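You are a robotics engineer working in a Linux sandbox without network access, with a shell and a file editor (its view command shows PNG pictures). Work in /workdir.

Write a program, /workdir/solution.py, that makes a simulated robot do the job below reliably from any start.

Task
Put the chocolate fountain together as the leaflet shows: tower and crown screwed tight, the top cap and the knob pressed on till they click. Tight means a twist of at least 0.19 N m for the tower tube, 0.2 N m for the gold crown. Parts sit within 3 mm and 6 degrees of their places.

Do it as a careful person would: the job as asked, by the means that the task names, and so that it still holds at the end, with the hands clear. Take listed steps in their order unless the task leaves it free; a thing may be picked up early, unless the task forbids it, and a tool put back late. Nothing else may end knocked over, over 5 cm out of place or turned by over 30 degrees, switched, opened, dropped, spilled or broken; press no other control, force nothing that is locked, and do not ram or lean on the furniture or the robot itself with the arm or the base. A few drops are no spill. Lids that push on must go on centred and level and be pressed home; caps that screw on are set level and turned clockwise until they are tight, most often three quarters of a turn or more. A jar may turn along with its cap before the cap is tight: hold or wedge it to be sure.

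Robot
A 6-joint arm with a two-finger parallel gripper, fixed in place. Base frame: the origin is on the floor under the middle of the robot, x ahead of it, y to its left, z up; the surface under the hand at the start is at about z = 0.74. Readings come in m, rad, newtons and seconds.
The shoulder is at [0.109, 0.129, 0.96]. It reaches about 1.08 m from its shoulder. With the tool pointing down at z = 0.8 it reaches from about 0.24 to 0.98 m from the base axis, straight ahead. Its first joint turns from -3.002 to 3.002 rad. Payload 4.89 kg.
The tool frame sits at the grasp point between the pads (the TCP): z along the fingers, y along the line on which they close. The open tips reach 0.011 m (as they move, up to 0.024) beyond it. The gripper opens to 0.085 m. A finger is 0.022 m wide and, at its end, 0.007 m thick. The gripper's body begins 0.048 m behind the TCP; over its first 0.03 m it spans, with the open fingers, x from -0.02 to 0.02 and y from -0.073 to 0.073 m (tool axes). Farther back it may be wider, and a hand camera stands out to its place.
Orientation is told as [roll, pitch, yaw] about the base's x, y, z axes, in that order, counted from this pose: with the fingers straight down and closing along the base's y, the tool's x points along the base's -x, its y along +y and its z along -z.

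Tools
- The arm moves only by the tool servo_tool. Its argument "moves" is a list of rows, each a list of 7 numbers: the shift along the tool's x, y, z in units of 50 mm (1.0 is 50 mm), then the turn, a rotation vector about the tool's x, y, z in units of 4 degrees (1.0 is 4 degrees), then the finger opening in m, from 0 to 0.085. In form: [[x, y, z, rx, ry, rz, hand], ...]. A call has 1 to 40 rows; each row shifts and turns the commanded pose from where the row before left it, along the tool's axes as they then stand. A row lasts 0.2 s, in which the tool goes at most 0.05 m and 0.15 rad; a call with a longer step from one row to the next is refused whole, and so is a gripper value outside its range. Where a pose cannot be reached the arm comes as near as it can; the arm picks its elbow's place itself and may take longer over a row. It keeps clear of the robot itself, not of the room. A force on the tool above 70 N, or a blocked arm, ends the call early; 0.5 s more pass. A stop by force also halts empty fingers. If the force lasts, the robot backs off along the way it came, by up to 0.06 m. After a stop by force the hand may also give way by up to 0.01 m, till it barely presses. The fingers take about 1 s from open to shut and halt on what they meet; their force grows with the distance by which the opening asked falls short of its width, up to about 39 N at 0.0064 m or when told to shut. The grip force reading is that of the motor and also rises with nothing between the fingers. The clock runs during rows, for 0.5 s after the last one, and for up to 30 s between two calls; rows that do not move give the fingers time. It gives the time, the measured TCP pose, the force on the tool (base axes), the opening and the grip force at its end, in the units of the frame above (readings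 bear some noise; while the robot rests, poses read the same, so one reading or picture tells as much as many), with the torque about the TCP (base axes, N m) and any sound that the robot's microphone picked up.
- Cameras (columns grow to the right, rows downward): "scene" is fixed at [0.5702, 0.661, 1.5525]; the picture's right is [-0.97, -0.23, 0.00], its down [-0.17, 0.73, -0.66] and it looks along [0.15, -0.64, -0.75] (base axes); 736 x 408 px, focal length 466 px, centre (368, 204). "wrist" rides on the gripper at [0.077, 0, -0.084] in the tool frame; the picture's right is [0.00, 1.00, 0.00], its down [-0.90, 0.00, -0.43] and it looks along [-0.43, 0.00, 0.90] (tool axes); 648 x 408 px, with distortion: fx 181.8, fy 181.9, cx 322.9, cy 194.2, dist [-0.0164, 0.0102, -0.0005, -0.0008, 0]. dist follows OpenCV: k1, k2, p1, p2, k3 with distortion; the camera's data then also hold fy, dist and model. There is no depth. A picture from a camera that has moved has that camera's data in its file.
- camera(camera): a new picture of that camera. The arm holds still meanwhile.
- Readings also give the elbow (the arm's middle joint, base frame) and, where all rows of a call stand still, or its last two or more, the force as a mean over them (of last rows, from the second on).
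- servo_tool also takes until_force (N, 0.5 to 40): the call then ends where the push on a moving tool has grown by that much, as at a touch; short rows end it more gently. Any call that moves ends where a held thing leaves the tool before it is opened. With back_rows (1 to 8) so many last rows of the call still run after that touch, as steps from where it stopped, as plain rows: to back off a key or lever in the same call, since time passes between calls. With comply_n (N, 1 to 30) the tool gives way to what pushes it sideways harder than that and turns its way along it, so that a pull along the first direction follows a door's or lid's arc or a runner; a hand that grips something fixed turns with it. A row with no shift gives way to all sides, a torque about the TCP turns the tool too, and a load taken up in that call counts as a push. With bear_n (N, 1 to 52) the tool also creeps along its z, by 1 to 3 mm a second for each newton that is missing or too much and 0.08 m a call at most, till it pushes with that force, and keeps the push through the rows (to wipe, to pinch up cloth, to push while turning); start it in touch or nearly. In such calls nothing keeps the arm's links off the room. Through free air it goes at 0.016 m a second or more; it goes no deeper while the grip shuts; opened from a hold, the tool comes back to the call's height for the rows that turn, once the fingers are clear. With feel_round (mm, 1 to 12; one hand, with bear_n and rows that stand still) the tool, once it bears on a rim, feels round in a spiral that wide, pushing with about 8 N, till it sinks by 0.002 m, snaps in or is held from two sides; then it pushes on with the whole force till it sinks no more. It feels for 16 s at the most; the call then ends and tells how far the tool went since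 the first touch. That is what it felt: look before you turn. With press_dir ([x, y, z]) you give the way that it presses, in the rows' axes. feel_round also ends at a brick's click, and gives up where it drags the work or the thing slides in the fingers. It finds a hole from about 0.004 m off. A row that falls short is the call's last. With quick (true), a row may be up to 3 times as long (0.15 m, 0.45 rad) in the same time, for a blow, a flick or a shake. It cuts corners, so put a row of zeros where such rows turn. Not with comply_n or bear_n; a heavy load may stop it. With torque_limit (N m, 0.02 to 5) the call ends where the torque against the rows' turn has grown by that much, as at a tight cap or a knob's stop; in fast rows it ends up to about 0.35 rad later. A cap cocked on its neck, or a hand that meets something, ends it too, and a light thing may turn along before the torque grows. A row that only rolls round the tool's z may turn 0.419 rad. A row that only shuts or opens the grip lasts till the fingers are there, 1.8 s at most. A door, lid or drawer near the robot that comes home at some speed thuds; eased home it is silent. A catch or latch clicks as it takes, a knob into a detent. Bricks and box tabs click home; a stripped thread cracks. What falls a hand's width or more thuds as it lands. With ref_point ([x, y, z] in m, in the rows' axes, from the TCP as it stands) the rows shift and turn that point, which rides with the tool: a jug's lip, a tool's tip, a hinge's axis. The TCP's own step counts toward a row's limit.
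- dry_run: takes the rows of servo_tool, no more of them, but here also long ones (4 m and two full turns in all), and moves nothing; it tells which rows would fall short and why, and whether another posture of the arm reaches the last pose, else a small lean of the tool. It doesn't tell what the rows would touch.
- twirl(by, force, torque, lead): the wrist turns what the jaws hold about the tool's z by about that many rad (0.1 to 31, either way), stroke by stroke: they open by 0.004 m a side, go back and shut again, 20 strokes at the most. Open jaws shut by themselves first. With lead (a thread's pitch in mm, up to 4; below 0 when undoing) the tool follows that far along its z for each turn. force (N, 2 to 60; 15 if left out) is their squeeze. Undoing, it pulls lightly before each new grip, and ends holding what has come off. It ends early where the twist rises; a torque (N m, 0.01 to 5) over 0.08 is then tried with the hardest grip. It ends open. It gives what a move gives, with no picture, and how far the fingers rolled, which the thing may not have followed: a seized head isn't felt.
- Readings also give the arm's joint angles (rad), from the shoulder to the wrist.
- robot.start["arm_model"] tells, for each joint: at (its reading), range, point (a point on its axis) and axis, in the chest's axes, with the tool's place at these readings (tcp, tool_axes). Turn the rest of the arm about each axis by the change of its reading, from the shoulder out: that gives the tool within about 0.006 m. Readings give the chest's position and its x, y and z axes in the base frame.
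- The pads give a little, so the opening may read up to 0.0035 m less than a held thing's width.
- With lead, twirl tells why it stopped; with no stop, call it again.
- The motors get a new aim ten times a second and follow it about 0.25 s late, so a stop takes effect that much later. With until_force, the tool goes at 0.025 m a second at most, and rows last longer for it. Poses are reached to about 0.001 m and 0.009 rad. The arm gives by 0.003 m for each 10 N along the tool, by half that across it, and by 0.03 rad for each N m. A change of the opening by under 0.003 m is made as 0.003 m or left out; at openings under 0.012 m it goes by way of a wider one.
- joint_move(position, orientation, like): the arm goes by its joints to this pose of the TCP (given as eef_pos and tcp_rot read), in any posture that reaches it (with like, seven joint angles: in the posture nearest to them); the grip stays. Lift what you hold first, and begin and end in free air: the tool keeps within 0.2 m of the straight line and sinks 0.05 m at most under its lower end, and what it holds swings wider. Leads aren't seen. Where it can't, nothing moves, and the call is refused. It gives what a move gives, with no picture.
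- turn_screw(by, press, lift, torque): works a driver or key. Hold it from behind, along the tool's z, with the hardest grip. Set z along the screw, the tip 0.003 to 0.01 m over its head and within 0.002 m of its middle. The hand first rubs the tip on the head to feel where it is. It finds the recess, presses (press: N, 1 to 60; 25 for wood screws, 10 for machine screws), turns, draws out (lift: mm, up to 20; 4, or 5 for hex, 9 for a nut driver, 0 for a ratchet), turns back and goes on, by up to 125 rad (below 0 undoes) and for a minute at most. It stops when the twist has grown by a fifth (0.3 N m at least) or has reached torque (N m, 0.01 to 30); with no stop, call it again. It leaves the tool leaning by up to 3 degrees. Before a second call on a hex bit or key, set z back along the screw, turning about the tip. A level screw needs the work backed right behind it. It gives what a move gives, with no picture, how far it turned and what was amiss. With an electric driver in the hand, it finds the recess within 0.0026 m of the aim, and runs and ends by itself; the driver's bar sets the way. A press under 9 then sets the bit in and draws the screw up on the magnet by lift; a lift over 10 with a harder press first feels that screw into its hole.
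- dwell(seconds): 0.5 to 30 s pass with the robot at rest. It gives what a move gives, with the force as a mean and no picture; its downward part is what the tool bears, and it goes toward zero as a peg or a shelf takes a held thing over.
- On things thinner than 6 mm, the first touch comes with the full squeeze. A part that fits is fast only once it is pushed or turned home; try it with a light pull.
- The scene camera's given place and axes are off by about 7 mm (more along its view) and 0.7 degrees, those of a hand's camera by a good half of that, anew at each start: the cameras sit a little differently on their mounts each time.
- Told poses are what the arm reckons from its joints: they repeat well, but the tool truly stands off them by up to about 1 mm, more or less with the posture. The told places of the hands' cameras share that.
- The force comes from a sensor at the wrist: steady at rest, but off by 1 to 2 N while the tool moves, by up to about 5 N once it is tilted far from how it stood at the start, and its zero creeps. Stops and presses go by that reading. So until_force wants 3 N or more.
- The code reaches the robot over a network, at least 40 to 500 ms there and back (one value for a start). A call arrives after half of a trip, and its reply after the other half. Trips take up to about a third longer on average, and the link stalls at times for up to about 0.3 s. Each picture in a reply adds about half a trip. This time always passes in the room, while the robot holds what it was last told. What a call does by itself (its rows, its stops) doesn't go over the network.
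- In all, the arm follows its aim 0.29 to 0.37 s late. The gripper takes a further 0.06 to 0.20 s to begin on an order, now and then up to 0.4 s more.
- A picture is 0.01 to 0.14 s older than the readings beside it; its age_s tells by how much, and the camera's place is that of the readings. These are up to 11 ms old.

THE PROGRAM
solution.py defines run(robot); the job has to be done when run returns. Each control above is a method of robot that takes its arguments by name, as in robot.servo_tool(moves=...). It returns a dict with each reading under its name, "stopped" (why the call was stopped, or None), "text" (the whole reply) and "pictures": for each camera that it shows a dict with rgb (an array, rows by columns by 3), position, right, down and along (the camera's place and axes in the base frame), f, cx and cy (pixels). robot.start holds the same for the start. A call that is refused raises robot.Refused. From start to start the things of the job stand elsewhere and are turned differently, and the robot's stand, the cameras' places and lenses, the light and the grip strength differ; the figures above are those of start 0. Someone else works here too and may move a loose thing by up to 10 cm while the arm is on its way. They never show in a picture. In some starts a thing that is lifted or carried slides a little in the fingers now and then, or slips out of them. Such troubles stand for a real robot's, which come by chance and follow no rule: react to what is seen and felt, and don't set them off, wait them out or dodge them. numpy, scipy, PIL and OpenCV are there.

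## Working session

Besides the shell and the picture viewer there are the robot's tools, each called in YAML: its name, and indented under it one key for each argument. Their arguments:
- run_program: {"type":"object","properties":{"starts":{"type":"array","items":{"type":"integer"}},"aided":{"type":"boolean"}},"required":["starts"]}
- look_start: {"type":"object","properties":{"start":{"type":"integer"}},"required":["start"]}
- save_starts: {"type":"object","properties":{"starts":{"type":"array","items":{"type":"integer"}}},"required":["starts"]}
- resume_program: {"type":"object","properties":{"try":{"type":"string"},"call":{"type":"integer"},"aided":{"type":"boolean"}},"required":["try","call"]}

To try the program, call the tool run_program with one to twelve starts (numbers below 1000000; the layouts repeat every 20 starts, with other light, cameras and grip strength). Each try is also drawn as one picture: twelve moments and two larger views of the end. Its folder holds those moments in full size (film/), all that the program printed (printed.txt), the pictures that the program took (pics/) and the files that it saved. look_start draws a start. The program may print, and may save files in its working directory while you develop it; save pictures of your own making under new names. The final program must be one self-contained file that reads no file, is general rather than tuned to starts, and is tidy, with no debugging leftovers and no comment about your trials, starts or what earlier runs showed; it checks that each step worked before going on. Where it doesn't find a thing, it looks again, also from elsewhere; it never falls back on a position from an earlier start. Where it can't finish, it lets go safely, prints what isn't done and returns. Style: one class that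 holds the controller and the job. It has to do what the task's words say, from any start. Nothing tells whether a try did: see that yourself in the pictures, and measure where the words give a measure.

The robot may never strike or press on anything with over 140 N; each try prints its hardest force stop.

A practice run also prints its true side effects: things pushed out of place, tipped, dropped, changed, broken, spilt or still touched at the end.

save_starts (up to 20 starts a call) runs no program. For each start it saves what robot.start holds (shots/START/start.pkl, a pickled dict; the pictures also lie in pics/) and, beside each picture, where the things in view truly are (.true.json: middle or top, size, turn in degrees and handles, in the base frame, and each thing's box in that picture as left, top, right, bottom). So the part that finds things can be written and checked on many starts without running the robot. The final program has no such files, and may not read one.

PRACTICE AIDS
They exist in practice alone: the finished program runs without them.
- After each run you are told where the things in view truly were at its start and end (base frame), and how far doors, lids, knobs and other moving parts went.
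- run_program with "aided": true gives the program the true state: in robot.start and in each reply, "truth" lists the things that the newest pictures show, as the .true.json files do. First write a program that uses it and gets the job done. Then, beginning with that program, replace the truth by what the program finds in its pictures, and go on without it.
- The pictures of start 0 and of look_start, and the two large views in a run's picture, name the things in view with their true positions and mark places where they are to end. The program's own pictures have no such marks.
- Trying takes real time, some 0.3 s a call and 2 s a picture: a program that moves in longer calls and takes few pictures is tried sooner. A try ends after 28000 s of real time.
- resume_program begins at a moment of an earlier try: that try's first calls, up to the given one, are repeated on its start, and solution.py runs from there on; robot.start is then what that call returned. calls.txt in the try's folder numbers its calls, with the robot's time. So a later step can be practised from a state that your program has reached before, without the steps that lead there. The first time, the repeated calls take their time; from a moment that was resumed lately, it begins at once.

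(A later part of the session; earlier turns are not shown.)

```bash
cd /workdir && sed -n 520,1010p dev/fountain.py
```

```text
        seen.rgb = cv2.GaussianBlur(rgb, (0, 0), 0.6) * (160 / np.percentile(rgb[::4, ::4][seen.free[::4, ::4] > 0], 75))
        slope = cv2.Sobel(seen.rgb, -1, 1, 0) / 8 + 1j * cv2.Sobel(seen.rgb, -1, 0, 1) / 8
        doubled = (slope ** 2).sum(2)
        strength = np.abs(doubled)
        seen.edges = (doubled / (strength + 40) * seen.free).astype(np.complex64)
        return seen

    def look(self, camera='wrist'):
        reply = self.robot.camera(camera=camera)
        if 'eef_pos' in reply:
            self.read(reply)
        return self.view(reply['pictures'][camera], camera == 'wrist')

    def eye(self, seen):
        """The camera's place and axes, corrected for how it sits on its mount."""
        if not seen.on_hand:
            return seen.told_pos, seen.told_rot
        return seen.told_pos + seen.told_rot @ self.mount[:3], seen.told_rot @ turn(self.mount[3:])

    def project(self, seen, points, tangents=None):
        """Pixels of points as complex numbers, whether they are in sight, and their edges' normals."""
        eye, facing = self.eye(seen)
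        local = (points - eye) @ facing
        depth = np.maximum(local[..., 2], 1e-3)
        x, y = local[..., 0] / depth, local[..., 1] / depth
        pixels = x * seen.lens[0, 0] + seen.lens[0, 2] + 1j * (y * seen.lens[1, 1] + seen.lens[1, 2])
        visible = (self.pick(seen.free, pixels) > 0) & (depth > 0.02)
        if tangents is None:
            return pixels, visible
        t = tangents @ facing
        normals = (t[..., 1] - y * t[..., 2]) - 1j * (t[..., 0] - x * t[..., 2])
        return pixels, visible, normals / np.maximum(np.abs(normals), 1e-9)

    @staticmethod
    def pick(image, pixels):
        rows, columns = image.shape[:2]
        return image[np.clip(pixels.imag + 0.5, 0, rows - 1).astype(int), np.clip(pixels.real + 0.5, 0, columns - 1).astype(int)]

    def outline(self, body, seen):
        """Points and tangents of the edges that a thing turns to a camera."""
        form, eye = body.shape, self.eye(seen)[0]
        local = (eye - body.pos) @ body.rot
        r, h, dr, dh = form.strips.T
        cosine = (r + dr * (local[2] - h) / dh) / max(np.hypot(local[0], local[1]), 1e-6)
        r, h, dr, dh = np.tile(form.strips[np.abs(cosine) < 0.98], (2, 1)).T
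        half = np.arccos(cosine[np.abs(cosine) < 0.98])
        a = np.arctan2(local[1], local[0]) + np.append(half, -half)
        points = body.pos + np.vstack([form.points, np.c_[r * np.cos(a), r * np.sin(a), h]]) @ body.rot.T
        tangents = np.vstack([form.tangents, np.c_[dr * np.cos(a), dr * np.sin(a), dh]]) @ body.rot.T
        if form.half_width:
            return points, tangents
        sight = points[:, None] + unit(eye - points)[:, None] * np.arange(0.002, 2 * form.reach, 0.002)[:, None]
        shown = distance(body, sight).min(1) > -0.0007
        return points[shown], tangents[shown]

    def agreement(self, seen, points, tangents, blur=0.0):
        """How well the picture's edges agree with model edges, and which of these are in sight."""
        if blur and blur not in seen.blurred:
            parts = np.dstack([seen.edges.real, seen.edges.imag])
            seen.blurred[blur] = cv2.GaussianBlur(parts, (0, 0), blur).view(np.complex64)[..., 0]
        edges = seen.blurred.get(blur, seen.edges)
        pixels, visible, normals = self.project(seen, points, tangents)
        return (self.pick(edges, pixels) * normals.conj() ** 2).real * visible, visible

    def score(self, body, views):
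        """The share of a thing's outline that the pictures bear out."""
        found = [self.agreement(seen, *self.outline(body, seen)) for seen in views]
        return sum(f[0].sum() for f in found) / (sum(f[1].sum() for f in found) + 10)

    def likeness(self, body, views):
        """How much the pictures show of a thing, by outline and colour."""
        fill = self.overlap(body, views) ** 4 if body.shape.colour == 'red' else 1
        return body.score * fill * self.colouring(body.shape, views, body.pos[None], body.rot[None])[0]

    def overlap(self, body, views):
        """How well a convex thing's silhouette matches the patch of its colour, from 0 to 1."""
        shared, either = 0, 1
        for seen in views:
            rim = self.project(seen, body.pos + body.shape.points @ body.rot.T)[0]
            size = np.abs(rim - rim.mean()).max()
            steps = np.linspace(-1.5, 1.5, 90)
            pixels = rim.mean() + size * (steps + 1j * steps[:, None])
            corners = ((rim - pixels[0, 0]) / size / (steps[1] - steps[0]))[:, None].view(float)
            inside = cv2.fillConvexPoly(np.zeros(pixels.shape), cv2.convexHull(corners.round().astype(np.int32)), 1)
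            patch, free = self.tint(seen, pixels, body.shape.colour), self.pick(seen.free, pixels)
            shared += (np.minimum(inside, patch) * free).sum()
            either += (np.maximum(inside, patch) * free).sum()
        return shared / either

    def tint(self, seen, pixels, colour):
        """How much the pixels have of a colour, from 0 to 1."""
        red, green, blue = np.moveaxis(self.pick(seen.rgb, pixels) * (self.balance if seen.on_hand else 1) + 8, -1, 0)
        light, warmth, yellow = (red + green + blue) / 3 - 8, (red - blue) / (red + blue), (green - blue) / (green + blue)
        if colour == 'red':
            return ramp((red - green) / (red + green) - np.maximum(yellow, 0), 0.06, 0.15)
        if colour == 'gold':
            return ramp(yellow, 0.15, 0.3)
        if colour == 'blue':
            return ramp(warmth, -0.04, -0.12)
        if colour == 'black':
            return ramp(light, 110, 60)
        grey = ramp(np.abs(warmth - 0.01), 0.11, 0.05)
        return grey * ramp(light, 90, 130) if colour == 'white' else grey

    def colouring(self, form, views, pos, rot):
        """How well the pictures show a thing's colour at many poses, from 0.2 to 1."""
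        if not form.colour or not views:
            return np.ones(len(pos))
        spots, total, count, best = pos[:, None] + form.spots @ np.swapaxes(rot, -1, -2), 0, 0, 0
        for seen in views:
            pixels, visible = self.project(seen, spots)
            tinted = (self.tint(seen, pixels, form.colour) * visible).sum(1)
            total, count, best = total + tinted, count + visible.sum(1), np.maximum(best, tinted)
        return 0.2 + 0.5 * total / np.maximum(count, len(form.spots)) + 0.3 * best / len(form.spots)

    def sweep(self, kind, views, pos, rot, blur):
        """Scores many poses of a thing at once, by its plainest edges and its colour."""
        if len(pos) > 4000:
            return np.concatenate([self.sweep(kind, views, pos[i:i + 4000], rot[i:i + 4000], blur) for i in range(0, len(pos), 4000)])
        form, total, count = SHAPES[kind], np.zeros(len(pos)), 0
        usable = form.plain if rot[0, 2, 2] > 0.8 or form.height > 0.1 else len(form.points)
        chosen = np.linspace(0, usable - 1, min(usable, 48 if len(form.strips) < 20 else 24)).astype(int)
        points = pos[:, None] + form.points[chosen] @ np.swapaxes(rot, -1, -2)
        tangents = form.tangents[chosen] @ np.swapaxes(rot, -1, -2)
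        radii, heights = form.strips[form.strips[:, 3] > 0.95][::1 if len(form.strips) < 8 else 3, :2].T[..., None]
        for seen in views:
            axis = rot[:, None, :, 2]
            side = unit(np.cross(axis, self.eye(seen)[0] - pos[:, None]))
            walls = np.hstack([pos[:, None] + heights * axis + way * radii * side for way in (-1, 1)])
            agreed, visible = self.agreement(seen, np.hstack([points, walls]), np.hstack([tangents, axis + 0 * walls]), blur)
            total, count = total + agreed.sum(1), count + visible.sum(1)
        least = 0.9 * (len(chosen) + 2 * len(radii)) * np.clip(len(views), 1, 2)
        return total / np.maximum(count, least) * self.colouring(form, views, pos, rot)

    def matches(self, body, seen, reach):
        """Edges found within reach pixels of a thing's outline: points, planes, misses and weights."""
        points, tangents = self.outline(body, seen)
        pixels, visible, normals = self.project(seen, points, tangents)
        points, pixels, normals = points[visible], pixels[visible], normals[visible]
        if not len(points):
            return points, points, np.zeros(0), np.zeros(0)
        offsets = np.linspace(-1, 1, 2 * int(np.ceil(reach * 2 + 2)) + 1) * np.ceil(reach * 2 + 2) / 2
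        across = pixels[:, None] + normals[:, None] * offsets
        profile = sum(cv2.remap(seen.rgb, p.real.astype(np.float32), p.imag.astype(np.float32), cv2.INTER_CUBIC)
                      for p in (across + k * 1j * normals[:, None] for k in (-0.7, 0.7))) / 2
        slope = np.linalg.norm(profile[:, 2:] - profile[:, :-2], axis=2)
        peaks = (slope[:, 1:-1] >= slope[:, :-2]) & (slope[:, 1:-1] >= slope[:, 2:])
        merit = peaks * np.sqrt(slope[:, 1:-1]) * np.exp(-(offsets[2:-2] / reach) ** 2)
        best, each = merit.argmax(1) + 1, np.arange(len(points))
        before, peak, after = slope[each, best - 1], slope[each, best], slope[each, best + 1]
        misses = offsets[best + 1] + 0.25 * np.clip((before - after) / np.minimum(before - 2 * peak + after, -1e-6), -1, 1)
        aligned = (self.pick(seen.edges, pixels + normals * misses) * normals.conj() ** 2).real
        weights = (merit.max(1) > 0) * np.clip((peak - 3) / 20, 0, 1) * np.clip(aligned * 2, 0, 1)
        eye, facing = self.eye(seen)
        local = (points - eye) @ facing
        slant = -(normals.real * local[:, 0] + normals.imag * local[:, 1]) / local[:, 2]
        planes = np.c_[normals.real, normals.imag, slant] * (seen.lens[0, 0] / local[:, 2:]) @ facing.T
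        return points, planes, misses, weights

    def adjust(self, bodies, views, spread, reaches, frame=np.eye(3), calibrate=False):
        """Moves things till their outlines lie on the pictures' edges.

        spread tells how far their places and turns may be off along the axes of frame. With
        calibrate, the hand camera's seat on its mount is fitted along with them.
        """
        stiffness = np.diag(1 / np.square(np.append(np.tile(spread, len(bodies)), [0.005] * 3 + [0.01] * 3 if calibrate else [])))
        moved = np.append(np.zeros(6 * len(bodies)), self.mount if calibrate else [])
        for reach in reaches:
            pivots, found = [middle(body) for body in bodies], []
            for (k, body), seen in product(enumerate(bodies), views):
                points, planes, misses, weights = self.matches(body, seen, reach)
                slopes = np.zeros((len(points), len(moved)))
                slopes[:, 6 * k:6 * k + 6] = np.c_[planes @ frame, np.cross(points - pivots[k], planes) @ frame]
                if calibrate:
                    eye, facing = self.eye(seen)
                    slopes[:, -6:] = -np.c_[planes @ facing, np.cross(points - eye, planes) @ facing]
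                found.append((slopes, misses, weights))
            slopes, misses, weights = map(np.concatenate, zip(*found))
            change = np.zeros(len(moved))
            for scale in (reach, reach / 2, reach / 3, reach / 3):
                weighted = slopes.T * (weights / (1 + ((misses - slopes @ change) / scale) ** 2) / EDGE_NOISE ** 2)
                change = np.linalg.solve(weighted @ slopes + stiffness, weighted @ misses - stiffness @ moved)
            moved += change
            for body, pivot, step in zip(bodies, pivots, change.reshape(-1, 6)):
                twist = turn(frame @ step[3:])
                body.pos, body.rot = pivot + frame @ step[:3] + twist @ (body.pos - pivot), twist @ body.rot
            if calibrate:
                self.mount = moved[-6:].copy()

    def fit(self, guess, views, spread, reaches=(3, 2, 1.5, 1.2, 1.2), frame=np.eye(3)):
        """A fitted copy of a thing, with its score."""
        body = thing(guess.kind, guess.pos, guess.rot)
        self.adjust([body], views, spread, reaches if views else (), frame)
        body.score = self.score(body, views)
        return body

    # ------------------------------------------------------------------ finding the base and the leaflet

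    def best_upright(self, kind, views, places, yaws, blur, spread, tries=4):
        """The best fit of an upright thing among the given places and turns."""
        pos, yaw = np.broadcast_arrays(places, np.asarray(yaws, float)[..., None])
        pos, yaw = pos.reshape(-1, 3), yaw.reshape(-1, 3)[:, 0]
        scores = self.sweep(kind, views, pos, about('z', yaw), blur)
        fits = []
        for _ in range(tries):
            best = scores.argmax()
            fits.append(self.fit(thing(kind, pos[best], about('z', yaw[best])), views, spread, (2 * blur + 2, 2 * blur + 2, blur + 2, 3, 2, 1.5)))
            scores[(np.linalg.norm(pos - pos[best], axis=1) < 0.025) & (np.abs(yaw - yaw[best]) < 0.2)] = -1
        return max(fits, key=lambda body: self.likeness(body, views))

    def grid(self, centre, half, pitch, rot=np.eye(3)):
        """Places on the table within a rectangle."""
        x, y = np.meshgrid(*(np.arange(-size, size + 1e-9, pitch) for size in half))
        return [centre[0], centre[1], self.table] + np.c_[x.ravel(), y.ravel(), np.zeros(x.size)] @ rot.T

    def spot_bowl(self, seen):
        places = self.grid(self.shoulder, (1.1, 1.1), 0.006)
        span = np.linalg.norm(places[:, :2] - ARM_FOOT, axis=1)
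        places = places[(span > 0.3) & (span < 1.05) & self.project(seen, places + 0.098 * UP)[1]]
        if not len(places):
            return None
        return self.best_upright('bowl', [seen], places, 0.0, 1.5, [0.02, 0.02, 0.02, 0.02, 0.02, 1e-3])

    def spot_board(self, kind, side, views):
        box = self.things['control box']
        places = self.grid(box.pos + box.rot @ [0, 0.25 * side, 0], (0.1, 0.1), 0.008)
        yaws = np.arctan2(box.rot[1, 0], box.rot[0, 0]) + np.arange(-42, 43, 3) * DEG
        return self.best_upright(kind, views, places[:, None], yaws, 3, [0.02, 0.02, 1e-4, 1e-4, 1e-4, 0.1], 2)

    def spot_leaflet(self, views):
        yaws = np.arange(0, 360, 4) * DEG
        offsets = self.grid((0.22, 0), (0.09, 0.17), 0.012)
        places = self.things['bowl'].pos * [1, 1, 0] + offsets @ about('z', -yaws)
        return self.best_upright('leaflet', views, places, yaws[:, None], 3, [0.03, 0.03, 0.01, 0.02, 0.02, 0.1], 8)

    def spot_box(self, views):
        return self.best_upright('control box', self.without(views, [self.things['bowl']]), self.things['bowl'].pos, np.arange(0, 360, 2) * DEG, 1,
                                 [0.003, 0.003, 1e-4, 1e-4, 1e-4, 0.05])

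    def peer(self, target, span, earlier=(), liked=None, skip=(), slant=0.0):
        """Takes the hand camera to about span from a point and returns its view, or None.

        It looks at about that slant from the vertical if it can, and from another side than the
        earlier views did. liked is the tool's preferred turn. The things in skip may be in the line of sight.
< truncated lines 245-252 >
...rot @ LENS, rot)
        cost = np.square(np.maximum(np.abs(angle_between(back, UP) - slant) - (0.1 if slant else 0.3), 0) / 0.35) + 4 * (np.linalg.norm(rays, axis=1) - 1)
        cost += 0.5 * np.abs(rays[:, 1]) + np.abs(q - self.joints) @ [0.5, 0.5, 0.5, 0.5, 0.5, 0.4]
        if liked is not None:
            cost += 6 * Rotation.from_matrix(liked.T @ rot).magnitude()
        for seen in earlier:
            cost += np.square(np.maximum(0.7 - angle_between(back, self.eye(seen)[0] - target), 0) / 0.25)
        order = np.flatnonzero(self.allowed(q))
        balls, failures = self.moving_balls() if self.held else hand_balls(OPEN), 0
        for batch in np.array_split(order[np.argsort(cost[order])], len(order) // 60 + 1):
            sight = target + back[batch, None] * np.linspace(0.15, 1, 30)[:, None]
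            clear = self.gaps(q[batch], balls) > 0.015
            for name, body in self.things.items():
                if name not in skip:
                    clear &= distance(body, sight).min(1, initial=1) > 0.006
            for k in batch[clear][:3]:
                if self.travel(q[k], None if self.held else OPEN):
                    return self.look()
                failures += 1
            if failures > 8:
                break
        return None

    def circle_bowl(self, turns):
        """Views of the bowl with the hand at the given yaws and leans, in degrees."""
        bowl = self.things['bowl']
        facing = about('z', np.arctan2(*(bowl.pos[1::-1] - ARM_FOOT[::-1])))
        views = [self.peer(bowl.pos + 0.098 * UP, 0.23, skip=self.done,
                           liked=facing @ about('z', yaw * DEG) @ DOWNWARD @ about('y', lean * DEG)) for yaw, lean in turns]
        return [seen for seen in views if seen]

    def find_base(self):
        """Finds the bowl and the leaflet, measures the bowl from all round and returns these views.

        If the fixed camera doesn't show the bowl well, the arm swings aside for another picture.
        """
        scene, first = self.view(self.robot.start['pictures']['scene'], False), self.joints
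        for swing in (0, 0.5, -0.5):
            if swing:
                self.travel(first + [swing, -0.2, 0, -0.2, 0, 0])
                scene = self.look('scene')
            bowl = self.spot_bowl(scene)
            if bowl and bowl.score > (0.3 if swing < 0 else 0.45):
                self.things['bowl'] = bowl
                self.things['leaflet'] = self.spot_leaflet([scene])
                self.note('scene bowl %.2f leaflet %.2f' % (bowl.score, self.things['leaflet'].score))
                views = self.circle_bowl(((0, 35), (-80, 0), (0, -20), (80, 0), (150, 0)))
                if self.solve_mount(views):
                    return views
        raise Unfinished('the base was not found')

    def base_stands(self, seen):
        """Whether a picture leaves no doubt that the bowl is still where it was."""
        bowl = self.things['bowl']
        fitted = self.fit(bowl, [seen], STANDING)
        shown = self.project(seen, self.outline(bowl, seen)[0])[1].sum()
        self.note('bowl %.2f n %d moved %s' % (fitted.score, shown, ((fitted.pos - bowl.pos) / MM).round(1)))
        return shown < 60 or fitted.score > 0.2 and np.linalg.norm((fitted.pos - bowl.pos)[:2]) < 0.003

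    def follow_base(self):
        """Measures the base again; what is on it goes along."""
        old, views = self.things['bowl'].pos.copy(), self.circle_bowl(((0, 0), (-70, 0), (70, 0)))
        spread = [0.02, 0.02, 1e-4, 1e-4, 1e-4, 1e-4]
        bowl = self.best_upright('bowl', views, self.grid(old, (0.13, 0.13), 0.003), 0.0, 1, spread)
        self.note('FOLLOW BASE %.2f %s' % (bowl.score, ((bowl.pos - old) / MM).round(1)))
        if bowl.score > 0.35:
            for name in BASE + self.done:
                self.things[name].pos = self.things[name].pos + (bowl.pos - old) * [1, 1, 0]
            if np.linalg.norm(bowl.pos - old) > 0.005:
                self.things['control box'] = self.spot_box(views)

    def find_pin(self):
        """Measures how the base is turned by the pin that takes the knob."""
        box, views = self.things['control box'], []
        self.tag = 'box'
        for _ in range(2):
            views += filter(None, [self.peer(self.seat('knob'), 0.16, views, skip=['control box'])])
        yaws = heading(box.rot) + np.arange(-10, 10, 0.25) * DEG
        places = box.pos + np.vstack([about('z', yaws) @ [radius - KNOB_OFFSET, 0, 0.032] for radius in (-0.001, 0, 0.001)])
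        pin = self.best_upright('pin', views, places, 0.0, 0, [0.002, 0.002, 0.001, 1e-4, 1e-4, 1e-4], 1)
        self.note('pin %.2f %s' % (pin.score, ((pin.pos - self.seat('knob')) @ box.rot / MM).round(1)))
        if pin.score > 0.35:
            box.rot = about('z', np.arctan2(*(box.pos - pin.pos)[1::-1]))

    def solve_mount(self, views):
        """Fits the bowl's place and the hand camera's seat on its mount; tells whether the views allowed that."""
        places = self.grid(self.things['bowl'].pos, (0.12, 0.12), 0.004)
        equations, values = [np.diag([0, 0, 0.5, 0.2, 0.2, 0.2, 0.1, 0.1, 0.1])], [np.eye(9)[2] * 0.5 * (TABLE + 0.098)]
        for seen in views:
            spread = [0.02, 0.02, 0.02, 0.01, 0.01, 1e-4]
            bowl = self.best_upright('bowl', [seen], places, 0.0, 2, spread, 1)
            near = self.grid(bowl.pos, (0.012, 0.012), 0.0015) + np.arange(-0.018, 0.02, 0.003)[:, None, None] * UP
            bowl = self.best_upright('bowl', [seen], near, 0.0, 0, spread, 1)
            if bowl.score > 0.6:
                centre = bowl.pos + 0.098 * bowl.rot[:, 2]
                equations.append(np.c_[np.eye(3), -seen.told_rot, np.cross(centre - seen.told_pos, seen.told_rot.T).T])
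                values.append(centre)
        if len(values) < 4:
            return False
        solution = np.linalg.lstsq(np.vstack(equations), np.concatenate(values), rcond=None)[0]
        self.mount = solution[3:]
        self.things['bowl'] = thing('bowl', solution[:3] - 0.098 * UP)
        self.adjust([self.things['bowl']], views, STANDING, (2, 1.5, 1.2, 1.2), calibrate=True)
        basin = self.things['bowl'].pos + np.array(around(78, 80, 24)) * MM
        steel = np.median(np.vstack([self.pick(seen.rgb, self.project(seen, basin)[0]) for seen in views]), 0)
        self.balance = steel.mean() / steel * [1.02, 1, 0.98]
        return True

    def without(self, views, bodies):
        """Copies of views in which the given things are blanked out."""
        copies = []
        for seen in views:
            free, (eye, facing) = seen.free.copy(), self.eye(seen)
            for body in bodies:
                points = body.pos + body.shape.skin @ body.rot.T
                pixels = self.project(seen, points[(points - eye) @ facing[:, 2] > 0.02])[0]
                if len(pixels) > 2:
                    hull = cv2.convexHull(np.c_[pixels.real, pixels.imag].round().astype(np.int32))
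                    cv2.fillConvexPoly(free, hull, 0)
            copies.append(Record(**{**vars(seen), 'free': free}))
        return copies

    def overview(self, wide=False):
        """Views of the table on both sides of the base, or else round it and farther out."""
        box = self.things['control box']
        spots = ([(-0.18, 0.4), (0.1, 0.45), (0.16, 0.05), (0.16, -0.1), (0.1, -0.45), (-0.18, -0.4), (-0.2, -0.12), (0, 0), (-0.2, 0.12)]
                 if wide else [(-0.06, 0.16), (-0.06, 0.33), (0.1, 0.33), (0.1, 0.16), (0.1, -0.15), (0.1, -0.32), (-0.06, -0.32), (-0.06, -0.15)])
        views = [self.peer(box.pos + box.rot @ [x, y, 0.02], 0.3, skip=self.things.keys() - {'leaflet'}) for x, y in spots]
        return [seen for seen in views if seen]

    # ------------------------------------------------------------------ finding the parts

    def nearest(self, views, point, count):
        """The views that show a point largest."""
        views = [seen for seen in views if self.project(seen, point[None])[1][0]]
        return sorted(views, key=lambda seen: np.linalg.norm(self.eye(seen)[0] - point) / seen.lens[0, 0])[:count]

    def busy(self, views, places, colour, share):
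        """The given share of the places round which the pictures have the most edges and most of a colour."""
        edges = count = tinted = 0
        spots = places + (self.ground(places, ['bowl']) + 0.02 - places[:, 2])[:, None] * UP
        for seen in views:
            pixels, visible = self.project(seen, spots)
            blur = 0.012 * seen.lens[0, 0] / (self.eye(seen)[0][2] - self.table)
            edges = edges + self.pick(cv2.GaussianBlur(np.abs(seen.edges), (0, 0), blur), pixels) * visible
            count = count + visible
            if colour:
                rows, columns = np.indices(seen.free.shape)
                tint = self.tint(seen, columns + 1j * rows, colour) * seen.free
                tinted = tinted + self.pick(cv2.GaussianBlur(tint, (0, 0), blur), pixels) * visible
        merit = edges / (count + 0.5) * (0.05 + tinted / (count + 0.5))
        return places[np.argsort(-merit)[:int(share * len(places))]]

    def ground(self, points, names):
        """The height of the table, or of the named upright things, under points."""
        height = np.full(points.shape[:-1], self.table)
        for name in names:
            body = self.things[name]
            form, local = body.shape, (points - body.pos) @ body.rot
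            across = local[..., 0] if form.half_width else np.hypot(local[..., 0], local[..., 1])
            top = form.tops[np.clip((across - form.low[0]) / CELL, 0, len(form.tops) - 1).astype(int)]
            height = np.maximum(height, body.pos[2] + np.where(np.abs(local[..., 1]) <= (form.half_width or 1), top, -1))
        return height

    def resting(self, kind, places, turns):
        """The poses of a part that rests with its middle over each of the places, at each of the turns."""
        form = SHAPES[kind]
        skin = (form.skin[::1 + len(form.skin) // 40] - form.middle) @ turns.transpose(0, 2, 1)
        points = places[:, None, None] * [1, 1, 0] + skin
        inside = np.linalg.norm((places - self.things['bowl'].pos)[:, :2], axis=1) < 0.085
        heights = self.ground(points, BOARDS + ['control box'])
        heights[inside] = self.ground(points[inside], ['bowl'] + [name for name in self.done if 'tier' in name])
        lifts = heights - skin[..., 2]
        centres = places[:, None] * [1, 1, 0] + (lifts.max(2) + np.percentile(lifts, 90, axis=2))[..., None] / 2 * UP
        return (centres - turns @ form.middle).reshape(-1, 3), np.tile(turns, (len(places), 1, 1))

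    def afloat(self, body):
        """How far a loose part is from touching what would bear it, or how deep it is in it."""
        points = body.pos + body.shape.skin @ body.rot.T
        fixed = [self.things[name] for name in BASE + BOARDS + self.done]
        return abs(min(points[:, 2].min() - self.table, *(distance(other, points).min() for other in fixed)))

    def rate(self, body, views):
        """Gives a fitted part its merit: its likeness, less if it floats or is tipped over."""
        tipped = body.shape.height < 0.1 and body.rot[2, 2] < 0.7
        body.merit = self.likeness(body, views) * (1 - 0.25 * ramp(self.afloat(body), 0.0015, 0.006)) * (1 - 0.15 * tipped)
        return body

    def refine(self, guess, views):
        """A loose part's best pose near a guess."""
        form, views = guess.shape, self.nearest(views, middle(guess), 6)
        long = form.height > 0.1
        lean = (8 if long or guess.rot[2, 2] < 0.7 else 28) * DEG
        pivot = np.array([0, 0, form.height * (0.5 if long else 0.8)])
        leans = [(0, 0, 0)] + sum((around(lean * k / 4, 0, 4 * k + 2) for k in range(1, 5)), [])
        shifts = np.array(list(product((-3, 0, 3), (-3, 0, 3), range(-12, 13, 3) if long else range(-6, 7, 3)))) * MM
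        shifts = shifts @ guess.rot.T if long else shifts
        rot = np.tile(guess.rot @ turn(leans), (len(shifts), 1, 1))
        pos = guess.pos + guess.rot @ pivot + np.repeat(shifts, len(leans), 0) - rot @ pivot
        scores = self.sweep(guess.kind, views, pos, rot, 1).reshape(len(shifts), -1)
        starts = {scores[:, 0].argmax() * len(leans), *np.argsort(-scores, axis=None)[:12 if long else 6:3]}
        fits = [self.fit(thing(guess.kind, pos[k], rot[k]), views, LOOSE, (2.5, 2, 1.5, 1.2)) for k in starts]
        return max((self.rate(body, views) for body in fits), key=lambda body: body.merit)

    def polish(self, guess, views):
        """A loose part's best pose in close views; one that lies is tried both ways round."""
        fits = [self.refine(body, views) for body in (guess, flipped(guess))[:2 if abs(guess.rot[2, 2]) < 0.4 else 1]]
        return max(fits + [self.refine(body, views) for body in fits], key=lambda body: body.merit)

    def candidates(self, kind, views, places, tilt, count):
        """Fitted poses of a part, tilted by about so much, at the places that look most like it."""
        long = SHAPES[kind].height > 0.1
        yaws = np.arange(0, 360, 360 if abs(np.sin(tilt)) < 0.1 else 6 if long else 20) * DEG
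        pos, rot = self.resting(kind, places, about('z', yaws) @ about('y', tilt))
        centres, scores, found = pos + rot @ SHAPES[kind].middle, self.sweep(kind, views, pos, rot, 1.5), []
        for _ in range(min(count, len(scores))):
            best = scores.argmax()
            found.append(self.refine(thing(kind, pos[best], rot[best]), views))
            scores[(np.linalg.norm(centres - centres[best], axis=1) < 0.015) & (rot[:, :, 2] @ rot[best, :, 2] > 0.7 + 0.2 * long)] = -1
        return found

    def search(self, name, views, centre, half, tilts, taken=()):
        """Fits of a part in a rectangle of the table, the likeliest first, away from the things in taken."""
        kind, found = PARTS[name].kind, []
        long, colour = kind in PEGS, SHAPES[kind].colour
        clear = self.without(views, [self.things[fixed] for fixed in BASE + ['leaflet']])
        for tilt in tilts:
            lying = abs(np.sin(tilt)) > 0.1
            places = self.grid(centre, half, (0.008 if kind == 'tube' else 0.004) if lying else 0.003, self.things['control box'].rot)
            places = places[vacant(places, taken)]
            inside = np.linalg.norm((places - self.things['bowl'].pos)[:, :2], axis=1) < 0.085
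            for shown, some in ((clear, places[~inside]), (views, places[inside & (len(tilts) > 1)])):
                if len(some) > 3000:
                    some = self.busy(shown, some, None if colour == 'grey' else colour, 0.3 if kind == 'tube' else 0.06 if lying else 0.15)
                if len(some):
                    found += self.candidates(kind, shown, some, tilt, 4 if lying or len(some) > 500 else 2)
        if long:
            board, peg = PEGS[name]
            board = self.things[board]
            found.append(self.refine(thing(name, board.pos + board.rot @ peg, board.rot), clear))
```

```bash
cd /workdir && sed -n 1010,1501p dev/fountain.py
```

```text
            found.append(self.refine(thing(name, board.pos + board.rot @ peg, board.rot), clear))
        return sorted((body for body in found if vacant(middle(body), taken)), key=lambda body: -body.merit)

    def take_stock(self, views):
        """Gives each part its likeliest place, the clearest part first."""
        box, best, taken = self.things['control box'], dict.fromkeys(PARTS), []
        while best:
            for name, body in best.items():
                if not body or not vacant(middle(body), taken):
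                    best[name] = self.search(name, views, box.pos, WORK_AREA, PARTS[name].tilts[:1], taken)[0]
            name = max(best, key=lambda name: best[name].merit)
            self.things[name] = best.pop(name)
            taken.append(self.things[name])

    def survey(self):
        """Finds the base, what stands round it and the parts."""
        views = self.find_base()
        bowl, leaflet = self.things['bowl'], self.things['leaflet']
        self.table = bowl.pos[2]
        box = self.things['control box'] = self.spot_box(views)
        views += self.overview()
        places, yaws = self.grid(leaflet.pos, (0.04, 0.04), 0.008), heading(leaflet.rot) + np.arange(-6, 7, 2) * DEG
        self.things['leaflet'] = self.best_upright('leaflet', views, places[:, None], yaws, 2, [0.03, 0.03, 0.002, 0.005, 0.005, 0.1], 2)
        clear = self.without(views, [bowl, self.things['leaflet']])
        boards = [self.spot_board(kind, side, clear) for kind, side in zip(BOARDS, (1, -1))]
        self.adjust([bowl, *boards], views, STANDING, (2, 1.5, 1.2, 1.2, 1.2), calibrate=True)
        self.table = bowl.pos[2]
        box.pos = bowl.pos.copy()
        for board in boards:
            board.pos[2] = self.table
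            self.things[board.kind] = board
        for name, (board, peg) in PEGS.items():
            self.things[name + ' peg'] = thing('peg', self.things[board].pos + self.things[board].rot @ peg)
        self.take_stock(views)
        self.floor = self.table

    def others(self, name):
        """The loose parts, but for the named one, that were seen clearly where they are thought to be."""
        return [self.things[other] for other in PARTS if other != name and other not in self.done
                and getattr(self.things[other], 'merit', 0) > 0.8 * PARTS[other].sure]

    def inspect(self, name, guess):
        """Looks at a place from two sides. Returns the part's best fit there, which keeps the views."""
        views, self.things[name] = [], guess
        for _ in range(2):
            seen = self.peer(middle(guess), 0.16 + guess.shape.reach / 2, views, skip=[name, name + ' peg'] + self.done)
            views += [seen] if seen else []
        fits = [guess] + self.search(name, views, middle(guess), (0.018, 0.018), PARTS[name].tilts, self.others(name))[:1]
        body = max((self.polish(body, views) for body in fits), key=lambda body: body.merit)
        body.views = views
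        colour = self.colouring(body.shape, views, body.pos[None], body.rot[None])[0]
        weakest = min((self.score(body, [seen]) for seen in views), default=0)
        body.trust = min(body.score, weakest / 0.7) * min(colour / 0.55, 1) / PARTS[name].sure
        return body

    def locate(self, name):
        """Measures a loose part, looking round for it if it isn't where it was."""
        last, box = self.things[name], self.things['control box']
        fits, tried = [self.inspect(name, last)], []
        for stage in range(3):
            if fits[-1].trust >= 1:
                break
            if stage == 0:
                views, centre, half = fits[0].views, middle(last), (0.13, 0.13)
            else:
                views, centre, half = self.overview(wide=stage > 1), box.pos, np.add(WORK_AREA, 0.06 * stage)
            for guess in self.search(name, views, centre, half, PARTS[name].tilts, self.others(name))[:6]:
                fresh = all(np.linalg.norm(middle(guess) - place) > 0.015 for place in tried)
                if fresh and guess.merit > 0.4 * PARTS[name].sure and len(tried) < 2 * stage + 2 and fits[-1].trust < 1:
                    tried.append(middle(guess))
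                    fits.append(self.inspect(name, guess))
        body = self.things[name] = max(fits, key=lambda body: body.trust)
        if body.trust < 0.7:
            raise Unfinished(f'the {name} was not found')

    # ------------------------------------------------------------------ choosing a grasp

    def seat(self, name):
        """Where a part's foot is to be put."""
        box = self.things['control box']
        return self.things['bowl'].pos + box.rot @ [-KNOB_OFFSET if name == 'knob' else 0, 0, PARTS[name].seat]

    def threaded(self, name):
        """Whether a part stands on its place or over it."""
        body = self.things[name]
        return np.linalg.norm((body.pos - self.seat(name))[:2]) < 0.005 and body.rot[2, 2] > 0.95

    def holds(self, name, awkward):
        """The tool's poses in a part's frame at which the pads pinch it, and what each costs."""
        spec = PARTS[name]
        body, long = thing(spec.kind, np.zeros(3)), spec.kind in PEGS
        for radius, low, price in spec.grips:
            balls = hand_balls(2 * radius + 0.002)
            for lean, shift in product(np.arange(-105, 106, 7.5) * DEG, (0, 1, -1)):
                rot, corner = DOWNWARD @ about('y', lean), HALF_PAD * (abs(np.sin(lean)) + abs(np.cos(lean)))
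                shallow = shift * lean > (44 if long else 74) * DEG
                cost = price + (0.6 if shallow else abs(shift))
                pos = np.array([shift * (corner - 0.006), 0, low + corner]) - rot[:, 2] * (finger_tip(2 * radius) - HALF_PAD)
                if (cost < 1 or awkward) and (distance(body, pos + balls[:, :3] @ rot.T) - balls[:, 3]).min() > -0.001:
                    cost += {'auger': 8, 'tube': 0.3}.get(name, 1.5) * lean ** 2
                    yield Record(pos=pos, rot=rot, lean=lean, width=2 * radius, cost=cost)

    @staticmethod
    def strain(q, gaps, wanted):
        """A cost for postures that are near the arm's limits or near other things."""
        excess = [(0.7 - q[..., 2]) / 0.4, (np.abs(q[..., 5]) - 2.6) / 0.3, (np.abs(q[..., 4] - np.pi / 2) - 0.7) / 0.3,
                  1.7 * (1 - gaps / wanted)]
        return np.square(np.maximum(excess, 0)).sum(0)

    def way_out(self, name):
        """The shift that takes a part off where it lies without pushing anything."""
        body, spec = self.things[name], PARTS[name]
        if self.threaded(name):
            return (self.table + spec.mouth + HOVER - body.pos[2]) * UP
        ways = np.array([UP] + sum((around(np.sin(a * DEG), np.cos(a * DEG), 12) for a in (25, 45, 65)), []))
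        steps, points = np.array([0.1, 0.2, 0.4, 0.7, 1]) * STANDOFF, body.pos + body.shape.skin @ body.rot.T
        cost = 0.002 * angle_between(ways, UP)
        for other, obstacle in self.things.items():
            if other not in (name, name + ' peg'):
                wanted = np.minimum(distance(obstacle, points).min() + 0.2 * steps, 0.1 * steps)
                later = distance(obstacle, points + ways[:, None, None] * steps[:, None, None]).min(2)
                cost += np.maximum(wanted - later, 0).max(1)
        return STANDOFF * ways[cost.argmin() if body.rot[2, 2] < 0.95 or name not in PEGS else 0]

    def picks(self, name, holds):
        """All ways to take hold of a part and lift it."""
        body, skip, lift, found = self.things[name], [name, name + ' peg'], self.way_out(name), []
        turned = body.rot @ SIDES
        for width in sorted({hold.width for hold in holds}):
            some = [hold for hold in holds if hold.width == width]
            pos = np.concatenate([body.pos + turned @ hold.pos for hold in some])
            rot = np.concatenate([turned @ hold.rot for hold in some])
            left, least = np.arange(len(pos)), np.ones(len(pos))
            for share in (0, 0.5, 1):
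                least[left] = np.minimum(least[left], self.room(pos[left] + share * lift, rot[left], hand_balls(width), skip) + 0.002)
                left = left[least[left] > 0.003]
            pos, rot, q = pos[left], rot[left], self.inverse(pos[left], rot[left])
            way_in = pos - np.array([0, 0.3, 0.6, 1])[:, None, None] * STANDOFF * rot[..., 2]
            openings, costs = width + np.array([0.026, 0.016, 0.009]), []
            for opening, price in zip(openings, (0, 0.4, 1.2)):
                gaps = np.minimum(least[left], self.room(way_in, rot, hand_balls(opening), skip).min(0))
                costs.append(np.where(gaps > 0.002, price + self.strain(q, gaps, 0.01), np.inf))
            costs += 0.1 * np.abs(q - self.joints).sum(1)
            for place, axes in self.mishaps:
                alike = np.abs(rot[..., 1] @ axes[:, 1]) ** 8 * np.maximum(rot[..., 2] @ axes[:, 2], 0) ** 8
                costs += 4 * alike * np.exp(-np.square((pos - place) / 0.02).sum(1))
            for k, posture, cost in zip(left, q, costs.T):
                hold, side = some[k // len(SIDES)], k % len(SIDES)
                if np.isfinite(cost.min()):
                    found.append(Record(hold=hold, side=side, posture=posture, opening=openings[cost.argmin()], lift=lift,
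                                        cost=cost.min() + hold.cost))
        return sorted(found, key=lambda pick: pick.cost)

    def placings(self, name, hold):
        """For each side from which a part held that way can be put on: the posture above, the fall and the cost."""
        spec, frame = PARTS[name], self.things['control box'].rot
        rises, balls = np.linspace(spec.mouth + HOVER - spec.seat, 0, 14), hand_balls(hold.width + 0.008)
        pos, rot = self.seat(name) + frame @ SIDES @ hold.pos, frame @ SIDES @ hold.rot
        path = pos + rises[:, None, None] * UP
        gaps = np.minimum.accumulate(self.room(path, rot, balls, [name]), 0)
        needed = 0.0015 if hold.width < 0.045 and name != 'tube' else 0.004
        lowest = np.maximum((gaps > needed).sum(0) - 1, 0)
        falls, q = rises[lowest], self.inverse(path[0], rot)
        retreat = self.room(path[lowest, np.arange(len(SIDES))] - STANDOFF * rot[..., 2], rot, balls, [name])
        cost = self.strain(q, np.minimum(gaps[0], retreat), 0.012) + np.square(falls / 0.055) + (name == 'tube') * falls / 0.008
        longest = max(spec.mouth - spec.seat - 0.03, 0) if name in RINGS else 0.06 if name == 'tube' else 0
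        return q, falls, np.where((gaps[0] > needed) & (retreat > needed) & (falls <= longest), cost, np.inf)

    def rests(self, name):
        """Poses at free spots of the table in which a part may be set down, and what each costs."""
        spec, box = PARTS[name], self.things['control box']
        form, places = SHAPES[spec.kind], self.grid(box.pos, (0.12, 0.42), 0.015, box.rot)
        heights = self.ground(places[:, None] + np.array(around(form.section[:, 0].max() + 0.005, 0)), BOARDS)
        places = np.c_[places[:, :2], heights.max(1)][np.ptp(heights, axis=1) < 0.002]
        obstacles = [body for other, body in self.things.items() if other != name and other not in BOARDS]
        room = np.min([distance(body, places + height * UP) for body in obstacles for height in (0.01, 0.08)], 0)
        merit, spots = np.minimum(room, 0.1) - 0.1 * np.linalg.norm(places - self.shoulder, axis=1), []
        for _ in range(6):
            spots.append(places[merit.argmax()])
            merit[np.linalg.norm(places - spots[-1], axis=1) < 0.06] = -1
        tilts = [(0, 0)] + ([(way * 90, 4) for way in (-1, 1)] if name in PEGS else [(way * 50, 1) for way in (-1, 1)] if name == 'cap' else [])
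        turns = np.concatenate([SIDES[::3] @ about('y', tilt * DEG) for tilt, _ in tilts])
        costs = np.tile(np.repeat([cost for _, cost in tilts], len(SIDES[::3])), len(spots))
        pos, rot = self.resting(spec.kind, np.array(spots), turns)
        points = pos[:, None] + form.skin @ rot.transpose(0, 2, 1)
        clear = np.min([distance(body, points).min(1) for body in obstacles], 0) > 0.015
        return Record(pos=pos[clear], rot=rot[clear], costs=costs[clear])

    def parkings(self, name, hold, rests):
        """For each of the rests: the posture above it with a part held that way, no fall, and the cost."""
        pos, rot = rests.pos + rests.rot @ hold.pos, rests.rot @ hold.rot
        path = np.array([pos + STANDOFF * UP, pos, pos - STANDOFF * rot[..., 2]])
        gaps, q = self.room(path, rot, hand_balls(hold.width + 0.011), [name]).min(0), self.inverse(path[0], rot)
        return q, np.zeros(len(q)), np.where(gaps > 0.002, rests.costs + self.strain(q, gaps, 0.012), np.inf)

    def destination(self, name, pick, rests=None):
        """The best way to put a part on, or down on one of the rests, after that pick; None if there is none."""
        hold = pick.hold
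        if not hasattr(hold, 'options'):
            hold.options = self.parkings(name, hold, rests) if rests else self.placings(name, hold)
        postures, falls, costs = hold.options
        costs = costs + 0.1 * np.nan_to_num(np.abs(postures - pick.posture).sum(1))
        if name == 'auger' and not rests:
            costs[(np.arange(len(SIDES)) - pick.side) % (len(SIDES) // 4) > 0] = np.inf
        if not np.isfinite(costs).any():
            return None
        best = costs.argmin()
        return Record(**dict(vars(pick), cost=pick.cost + costs[best], above=postures[best], fall=falls[best], parks=bool(rests)))

    def plans(self, name):
        """Ways to pick a part up and put it on, cheapest first; failing that, to set it down where it is easier to take."""
        for self.slack, awkward, parks in ((0, False, False), (0, True, False), (0, True, True), (0.004, True, False),
                                           (0.004, True, True), (0.008, True, False)):
            holds = list(self.holds(name, awkward))
            if parks and not any(np.isfinite(self.placings(name, hold)[2]).any() for hold in holds):
                continue
            rests, found = self.rests(name) if parks else None, []
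            for pick in self.picks(name, holds):
                if len(found) > 20 and pick.cost > min(plan.cost for plan in found):
                    break
                found += filter(None, [self.destination(name, pick, rests)])
            if found:
                return sorted(found, key=lambda plan: plan.cost)
        raise Unfinished(f'the {name} is out of reach')

    # ------------------------------------------------------------------ taking and leaving

    def pick_up(self, name):
        """Takes a part that has just been measured. Returns the plan, or None if the part isn't in the hand."""
        def pose():
            turned = self.things[name].rot @ SIDES[plan.side]
            return self.things[name].pos + turned @ plan.hold.pos, turned @ plan.hold.rot

        known = self.things[name]
        if name == 'auger' and np.linalg.norm(known.pos - self.things['auger peg'].pos) < 0.008:
            known.rot = self.things['tier board'].rot.copy()
        for plan in self.plans(name)[:8]:
            pos, rot = pose()
            if self.travel(self.inverse(pos - STANDOFF * rot[:, 2], rot), plan.opening):
                break
            self.mishaps.append((pos, rot))
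        else:
            return None
        self.plan = plan
        seen = self.look()
        body = self.fit(known, known.views + [seen], [0.003, 0.003, 0.003, 0.05, 0.05, 1e-4], (2, 1.5, 1.2, 1.2))
        self.note('standoff %.2f of %.2f' % (self.score(body, [seen]), known.score))
        if self.score(body, [seen]) < 0.3 * known.score:
            self.mishaps.append((pos, rot))
            return None
        known.pos, known.rot = body.pos, known.rot if name == 'auger' and known.rot[2, 2] > 0.9999 else body.rot
        pos, rot = pose()
        self.move(pos - 0.025 * rot[:, 2], rot)
        if self.move(pos, rot, until_force=5):
            self.settle(pos, rot)
            self.grip(0)
            if abs(self.width - plan.hold.width + 0.0015) < 0.005:
                self.held = thing(known.kind, -plan.hold.pos @ plan.hold.rot, (SIDES[plan.side] @ plan.hold.rot).T)
                del self.things[name]
                if self.move(self.pos + plan.lift, step=0.02, until_force=15):
                    return plan
                self.things[name] = known
                self.move(pos, until_force=7)
            self.held = None
            self.grip(plan.opening)
        self.mishaps.append((pos, rot))
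        self.move(pos - STANDOFF * rot[:, 2], step=0.02)
        return None

    def in_hand(self):
        """The held part in the base frame."""
        return thing(self.held.kind, self.pos + self.rot @ self.held.pos, self.rot @ self.held.rot)

    def measure_held(self, seen):
        """Finds how the part sits between the fingers."""
        known = self.in_hand()
        long = known.kind in PEGS
        kept = self.fit(known, [seen], [0.001, 0.0003, 0.001, 0.01 if long else 0.004, 0.04, 0.004], (2.5, 2, 1.5, 1.2), self.rot)
        slips = np.array(list(product(np.arange(-9, 10, 1.5) * MM, np.arange(-4, 17, 2) * MM, np.arange(-24, 25, 1.5 if long else 4) * DEG)))
        pinch, twist = self.pos + 0.01 * self.rot[:, 2], turn(slips[:, 2:] * self.rot[:, 1])
        pos = pinch + twist @ (known.pos - pinch) + slips[:, :2] @ self.rot[:, ::2].T
        chances = np.exp(-np.square(slips / [0.02, 0.02, 30 * DEG]).sum(1))
        best = (self.sweep(known.kind, [seen], pos, twist @ known.rot, 0.7) * chances).argmax()
        slid = self.fit(thing(known.kind, pos[best], twist[best] @ known.rot), [seen], [0.003, 0.0003, 0.003, 0.01, 0.1, 0.004],
                        (2.5, 2, 1.5, 1.2), self.rot)
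        self.note('kept %.2f %s slid %.2f x%.2f %s' % (kept.score, self.err(kept), slid.score, chances[best], self.err(slid)))
        body = slid if slid.score * chances[best] > 1.15 * kept.score else kept
        self.held = thing(body.kind, (body.pos - self.pos) @ self.rot, self.rot.T @ body.rot)

    def let_go(self, name=None):
        """Opens the fingers and draws back; a held part is noted where it is left."""
        if self.held:
            self.things[name], self.held = self.in_hand(), None
        self.grip(self.width + 0.011)
        self.move(self.pos - STANDOFF * self.rot[:, 2], step=0.02)

    def park(self, name, plan):
        """Sets the held part down on the table."""
        if not plan.parks:
            del plan.hold.options
            plan = self.destination(name, plan, self.rests(name))
        if plan and self.travel(plan.above):
            self.measure_held(self.look())
            body = self.in_hand()
            if body.rot[2, 2] > 0.9:
                self.move(self.pos, upright(body.rot) @ self.held.rot.T)
        self.move(self.pos + (self.table - self.pos[2]) * UP, step=0.02, until_force=5)
        self.let_go(name)

    def lose(self, name):
        """Notes that a part has slipped out, and where it is likely to be."""
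        body, self.held = self.in_hand(), None
        self.things[name] = body
        if self.threaded(name):
            body.pos = self.seat(name)
        else:
            pos, rot = self.resting(body.kind, middle(body)[None], (body.rot if name in PEGS else upright(body.rot))[None])
            self.things[name] = thing(body.kind, pos[0], rot[0])
        self.opening = OPEN if self.gaps(self.joints, hand_balls(OPEN), [name]) > 0.005 else 0.0
        self.send(np.zeros((5, 6)))

    # ------------------------------------------------------------------ putting on

    def lower(self, name, fall):
        """Feels the held part down onto its place; tells whether it went on."""
        spec, level = PARTS[name], upright(self.in_hand().rot)
        if name == 'auger':
            off = heading(self.things['control box'].rot.T @ level)
            level = about('z', -((off + np.pi / 4) % (np.pi / 2) - np.pi / 4)) @ level
        rot = level @ self.held.rot.T
        goal = self.seat(name) + fall * UP - rot @ self.held.pos
        self.settle(np.append(goal[:2], self.pos[2]), rot)
        for poke in POKES:
            if poke.any():
                self.move(self.pos + 0.003 * UP, rot)
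                self.move(np.append(goal[:2] + poke, self.pos[2]), rot)
            for force in (7, 12):
                through = self.move(np.append(goal[:2] + poke, goal[2] - (0 if fall else 0.005)), rot, step=0.02, until_force=force)
                short = self.pos[2] - goal[2]
                if short > 0.002 or poke.any() or short < -0.002: self.note(f'{name} short {short / MM:.1f} poke {(poke / MM).round(1)}')
                if through or short < 0.003:
                    return True
                if name == 'auger' and short < 0.0135:
                    return self.key(goal[2])
                if short + fall > spec.caught:
                    break
            else:
                return True
        return False

    def key(self, height):
        """Twists the auger in its socket until it sinks onto the drive, and the TCP to that height."""
        foot, rot = self.in_hand().pos, self.rot
        arm = self.pos - foot
        for angle in np.append(np.arange(7, 50, 7), -np.arange(7, 50, 7)) * DEG:
            pos, axes = foot + about('z', angle) @ arm, about('z', angle) @ rot
            if self.room(pos + 0.002 * UP, axes, hand_balls(self.width)) > 0.002:
                self.move(self.pos + (pos[2] + 0.0015 - self.pos[2]) * UP)
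                self.move(pos + 0.0015 * UP, axes)
                self.move(np.append(pos[:2], height - 0.003), axes, step=0.02, until_force=7)
                self.note(f'key {angle / DEG:.0f} short {(self.pos[2] - height) / MM:.1f}')
                if self.pos[2] - height < 0.003:
                    return True
        return False

    def press(self):
        """Pushes down till something clicks; tells whether it did."""
        for force in (15, 25, 35):
            self.move(self.pos - 0.012 * UP, step=0.002, until_force=force)
            if self.clicked:
                return True
            self.move(self.pos + 0.003 * UP)
        return False

    def put_on(self, name, plan):
        """Carries the held part to its place and leaves it there; tells whether that worked."""
        for attempt in range(2):
            if not self.travel(plan.above):
                break
            seen = self.look()
            self.measure_held(seen)
            if attempt or not self.base_stands(seen):
                self.follow_base()
                del plan.hold.options
                plan = self.destination(name, plan) or plan
                if not self.travel(plan.above):
                    break
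            hover, self.clicked = self.pos[2], False
            if self.lower(name, plan.fall) and (name not in PRESSED or self.press()):
                self.let_go(name)
                body = self.things[name]
                self.things[name] = thing(body.kind, np.append(self.seat(name)[:2], body.pos[2] - plan.fall), upright(body.rot))
                return True
            self.move(np.append(self.pos[:2], hover), step=0.02)
        self.park(name, plan)
        return False

    def tighten(self, zero):
        """Turns the gripped part on in small steps while it resists; tells whether it came tight."""
        twists = []
        while self.joints[5] < 2.95 and len(twists) < 20:
            self.send(np.array([[0, 0, 0, 0, 0, 0.035]]))
            twists.append(self.torque[2] - zero)
            if twists[-1] > TIGHT or len(twists) > 3 and min(twists[-4:]) > 0.85 * TIGHT:
                self.note('twists %s' % np.round(twists, 2))
                return True
            if len(twists) > 5 and twists[-1] < 0.08:
                break
        return False

    def screw(self, name):
        """Turns a part clockwise from above; tells whether it sank along its thread and came tight."""
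        body, (radius, low, _) = self.things[name], PARTS[name].grips[0]
        pos, first = body.pos + (low + finger_tip(2 * radius)) * UP, body.pos[2]
        q = self.inverse(pos + STANDOFF * UP, DOWNWARD)
        q[5] = -2.9
        if not self.allowed(q) or not self.travel(q, 2 * radius + 0.016):
            raise Unfinished(f'the {name} is out of reach')
        rot, tight = self.forward(q).rot, False
        self.move(pos, rot, until_force=5)
        for _ in range(6):
            self.settle(pos, rot)
            self.send(np.zeros((2, 6)))
            zero = self.torque[2]
            self.grip(0)
            if abs(self.width - 2 * radius) > 0.006:
                break
            while self.joints[5] < 2.6 and not tight:
                rows = np.tile([0, 0, PITCH * 0.14 / (2 * np.pi), 0, 0, 0.14], (min(int((2.8 - self.joints[5]) / 0.14), 14), 1))
                free = self.send(rows, torque_limit=0.1) and self.torque[2] - zero < 0.1
                tight = not free and self.tighten(zero)
            body.pos[2] += self.pos[2] - pos[2]
            pos[2] = self.pos[2]
            if tight:
                break
            self.grip(2 * radius + 0.012)
            self.send(np.tile([0, 0, 0, 0, 0, (-2.9 - self.joints[5]) / 16], (16, 1)))
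        self.let_go()
        self.note('screwed %s by %.1f' % (tight, (first - body.pos[2]) / MM))
        return tight

    def confirm(self, name):
        """Looks from the side whether a part sits as low as it should; if not, notes where it is."""
        kind, goal = PARTS[name].kind, self.seat(name) - SINK.get(name, 0) * UP
        seen = self.peer(goal + SHAPES[kind].middle, 0.19, skip=PARTS, slant=50 * DEG)
        if not seen:
            return True
        rises = np.arange(-0.002, PARTS[name].mouth - PARTS[name].seat + 0.01, 0.001)
        scores = np.array([self.score(thing(kind, goal + rise * UP, self.things[name].rot), [seen]) for rise in rises])
        self.note('confirm %.2f at %.0f, high %.2f at %.0f' % (scores[:6].max(), rises[scores[:6].argmax()] / MM, scores[6:].max(), rises[6 + scores[6:].argmax()] / MM))
        high = scores[6:].max() > 1.3 * scores[:6].max() + 0.1
        self.things[name].pos = goal + high * rises[scores.argmax()] * UP
        return not high

    def assemble(self, name):
        """Puts one part on, trying again where something goes wrong."""
        self.mishaps = []
        for _ in range(8):
            try:
                self.slack = 0.0
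                if name == 'knob':
                    self.find_pin()
                self.locate(name)
                on = self.threaded(name) and name not in PRESSED and self.things[name].pos[2] < self.seat(name)[2] + 0.003
                if not on:
                    plan = self.pick_up(name)
                    if plan and plan.parks:
                        self.park(name, plan)
                    elif plan:
                        on = self.put_on(name, plan)
                if on and (name not in SCREWED or self.screw(name)) and self.confirm(name):
                    self.done.append(name)
                    return
            except Slipped:
                self.lose(name)
        raise Unfinished(f'the {name} would not go on')

    def work(self):
        """The whole job."""
        try:
            self.survey()
            for name in PARTS:
                self.assemble(name)
        except (Unfinished, self.robot.Refused) as reason:
            print(f'Stopped: {reason}. Not done: ' + ', '.join(name for name in PARTS if name not in self.done) + '.')
        self.slack = 0.0
        if self.done:
            self.peer(self.seat('large tier'), 0.38, skip=self.things)


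def run(robot):
    Fountain(robot).work()
```

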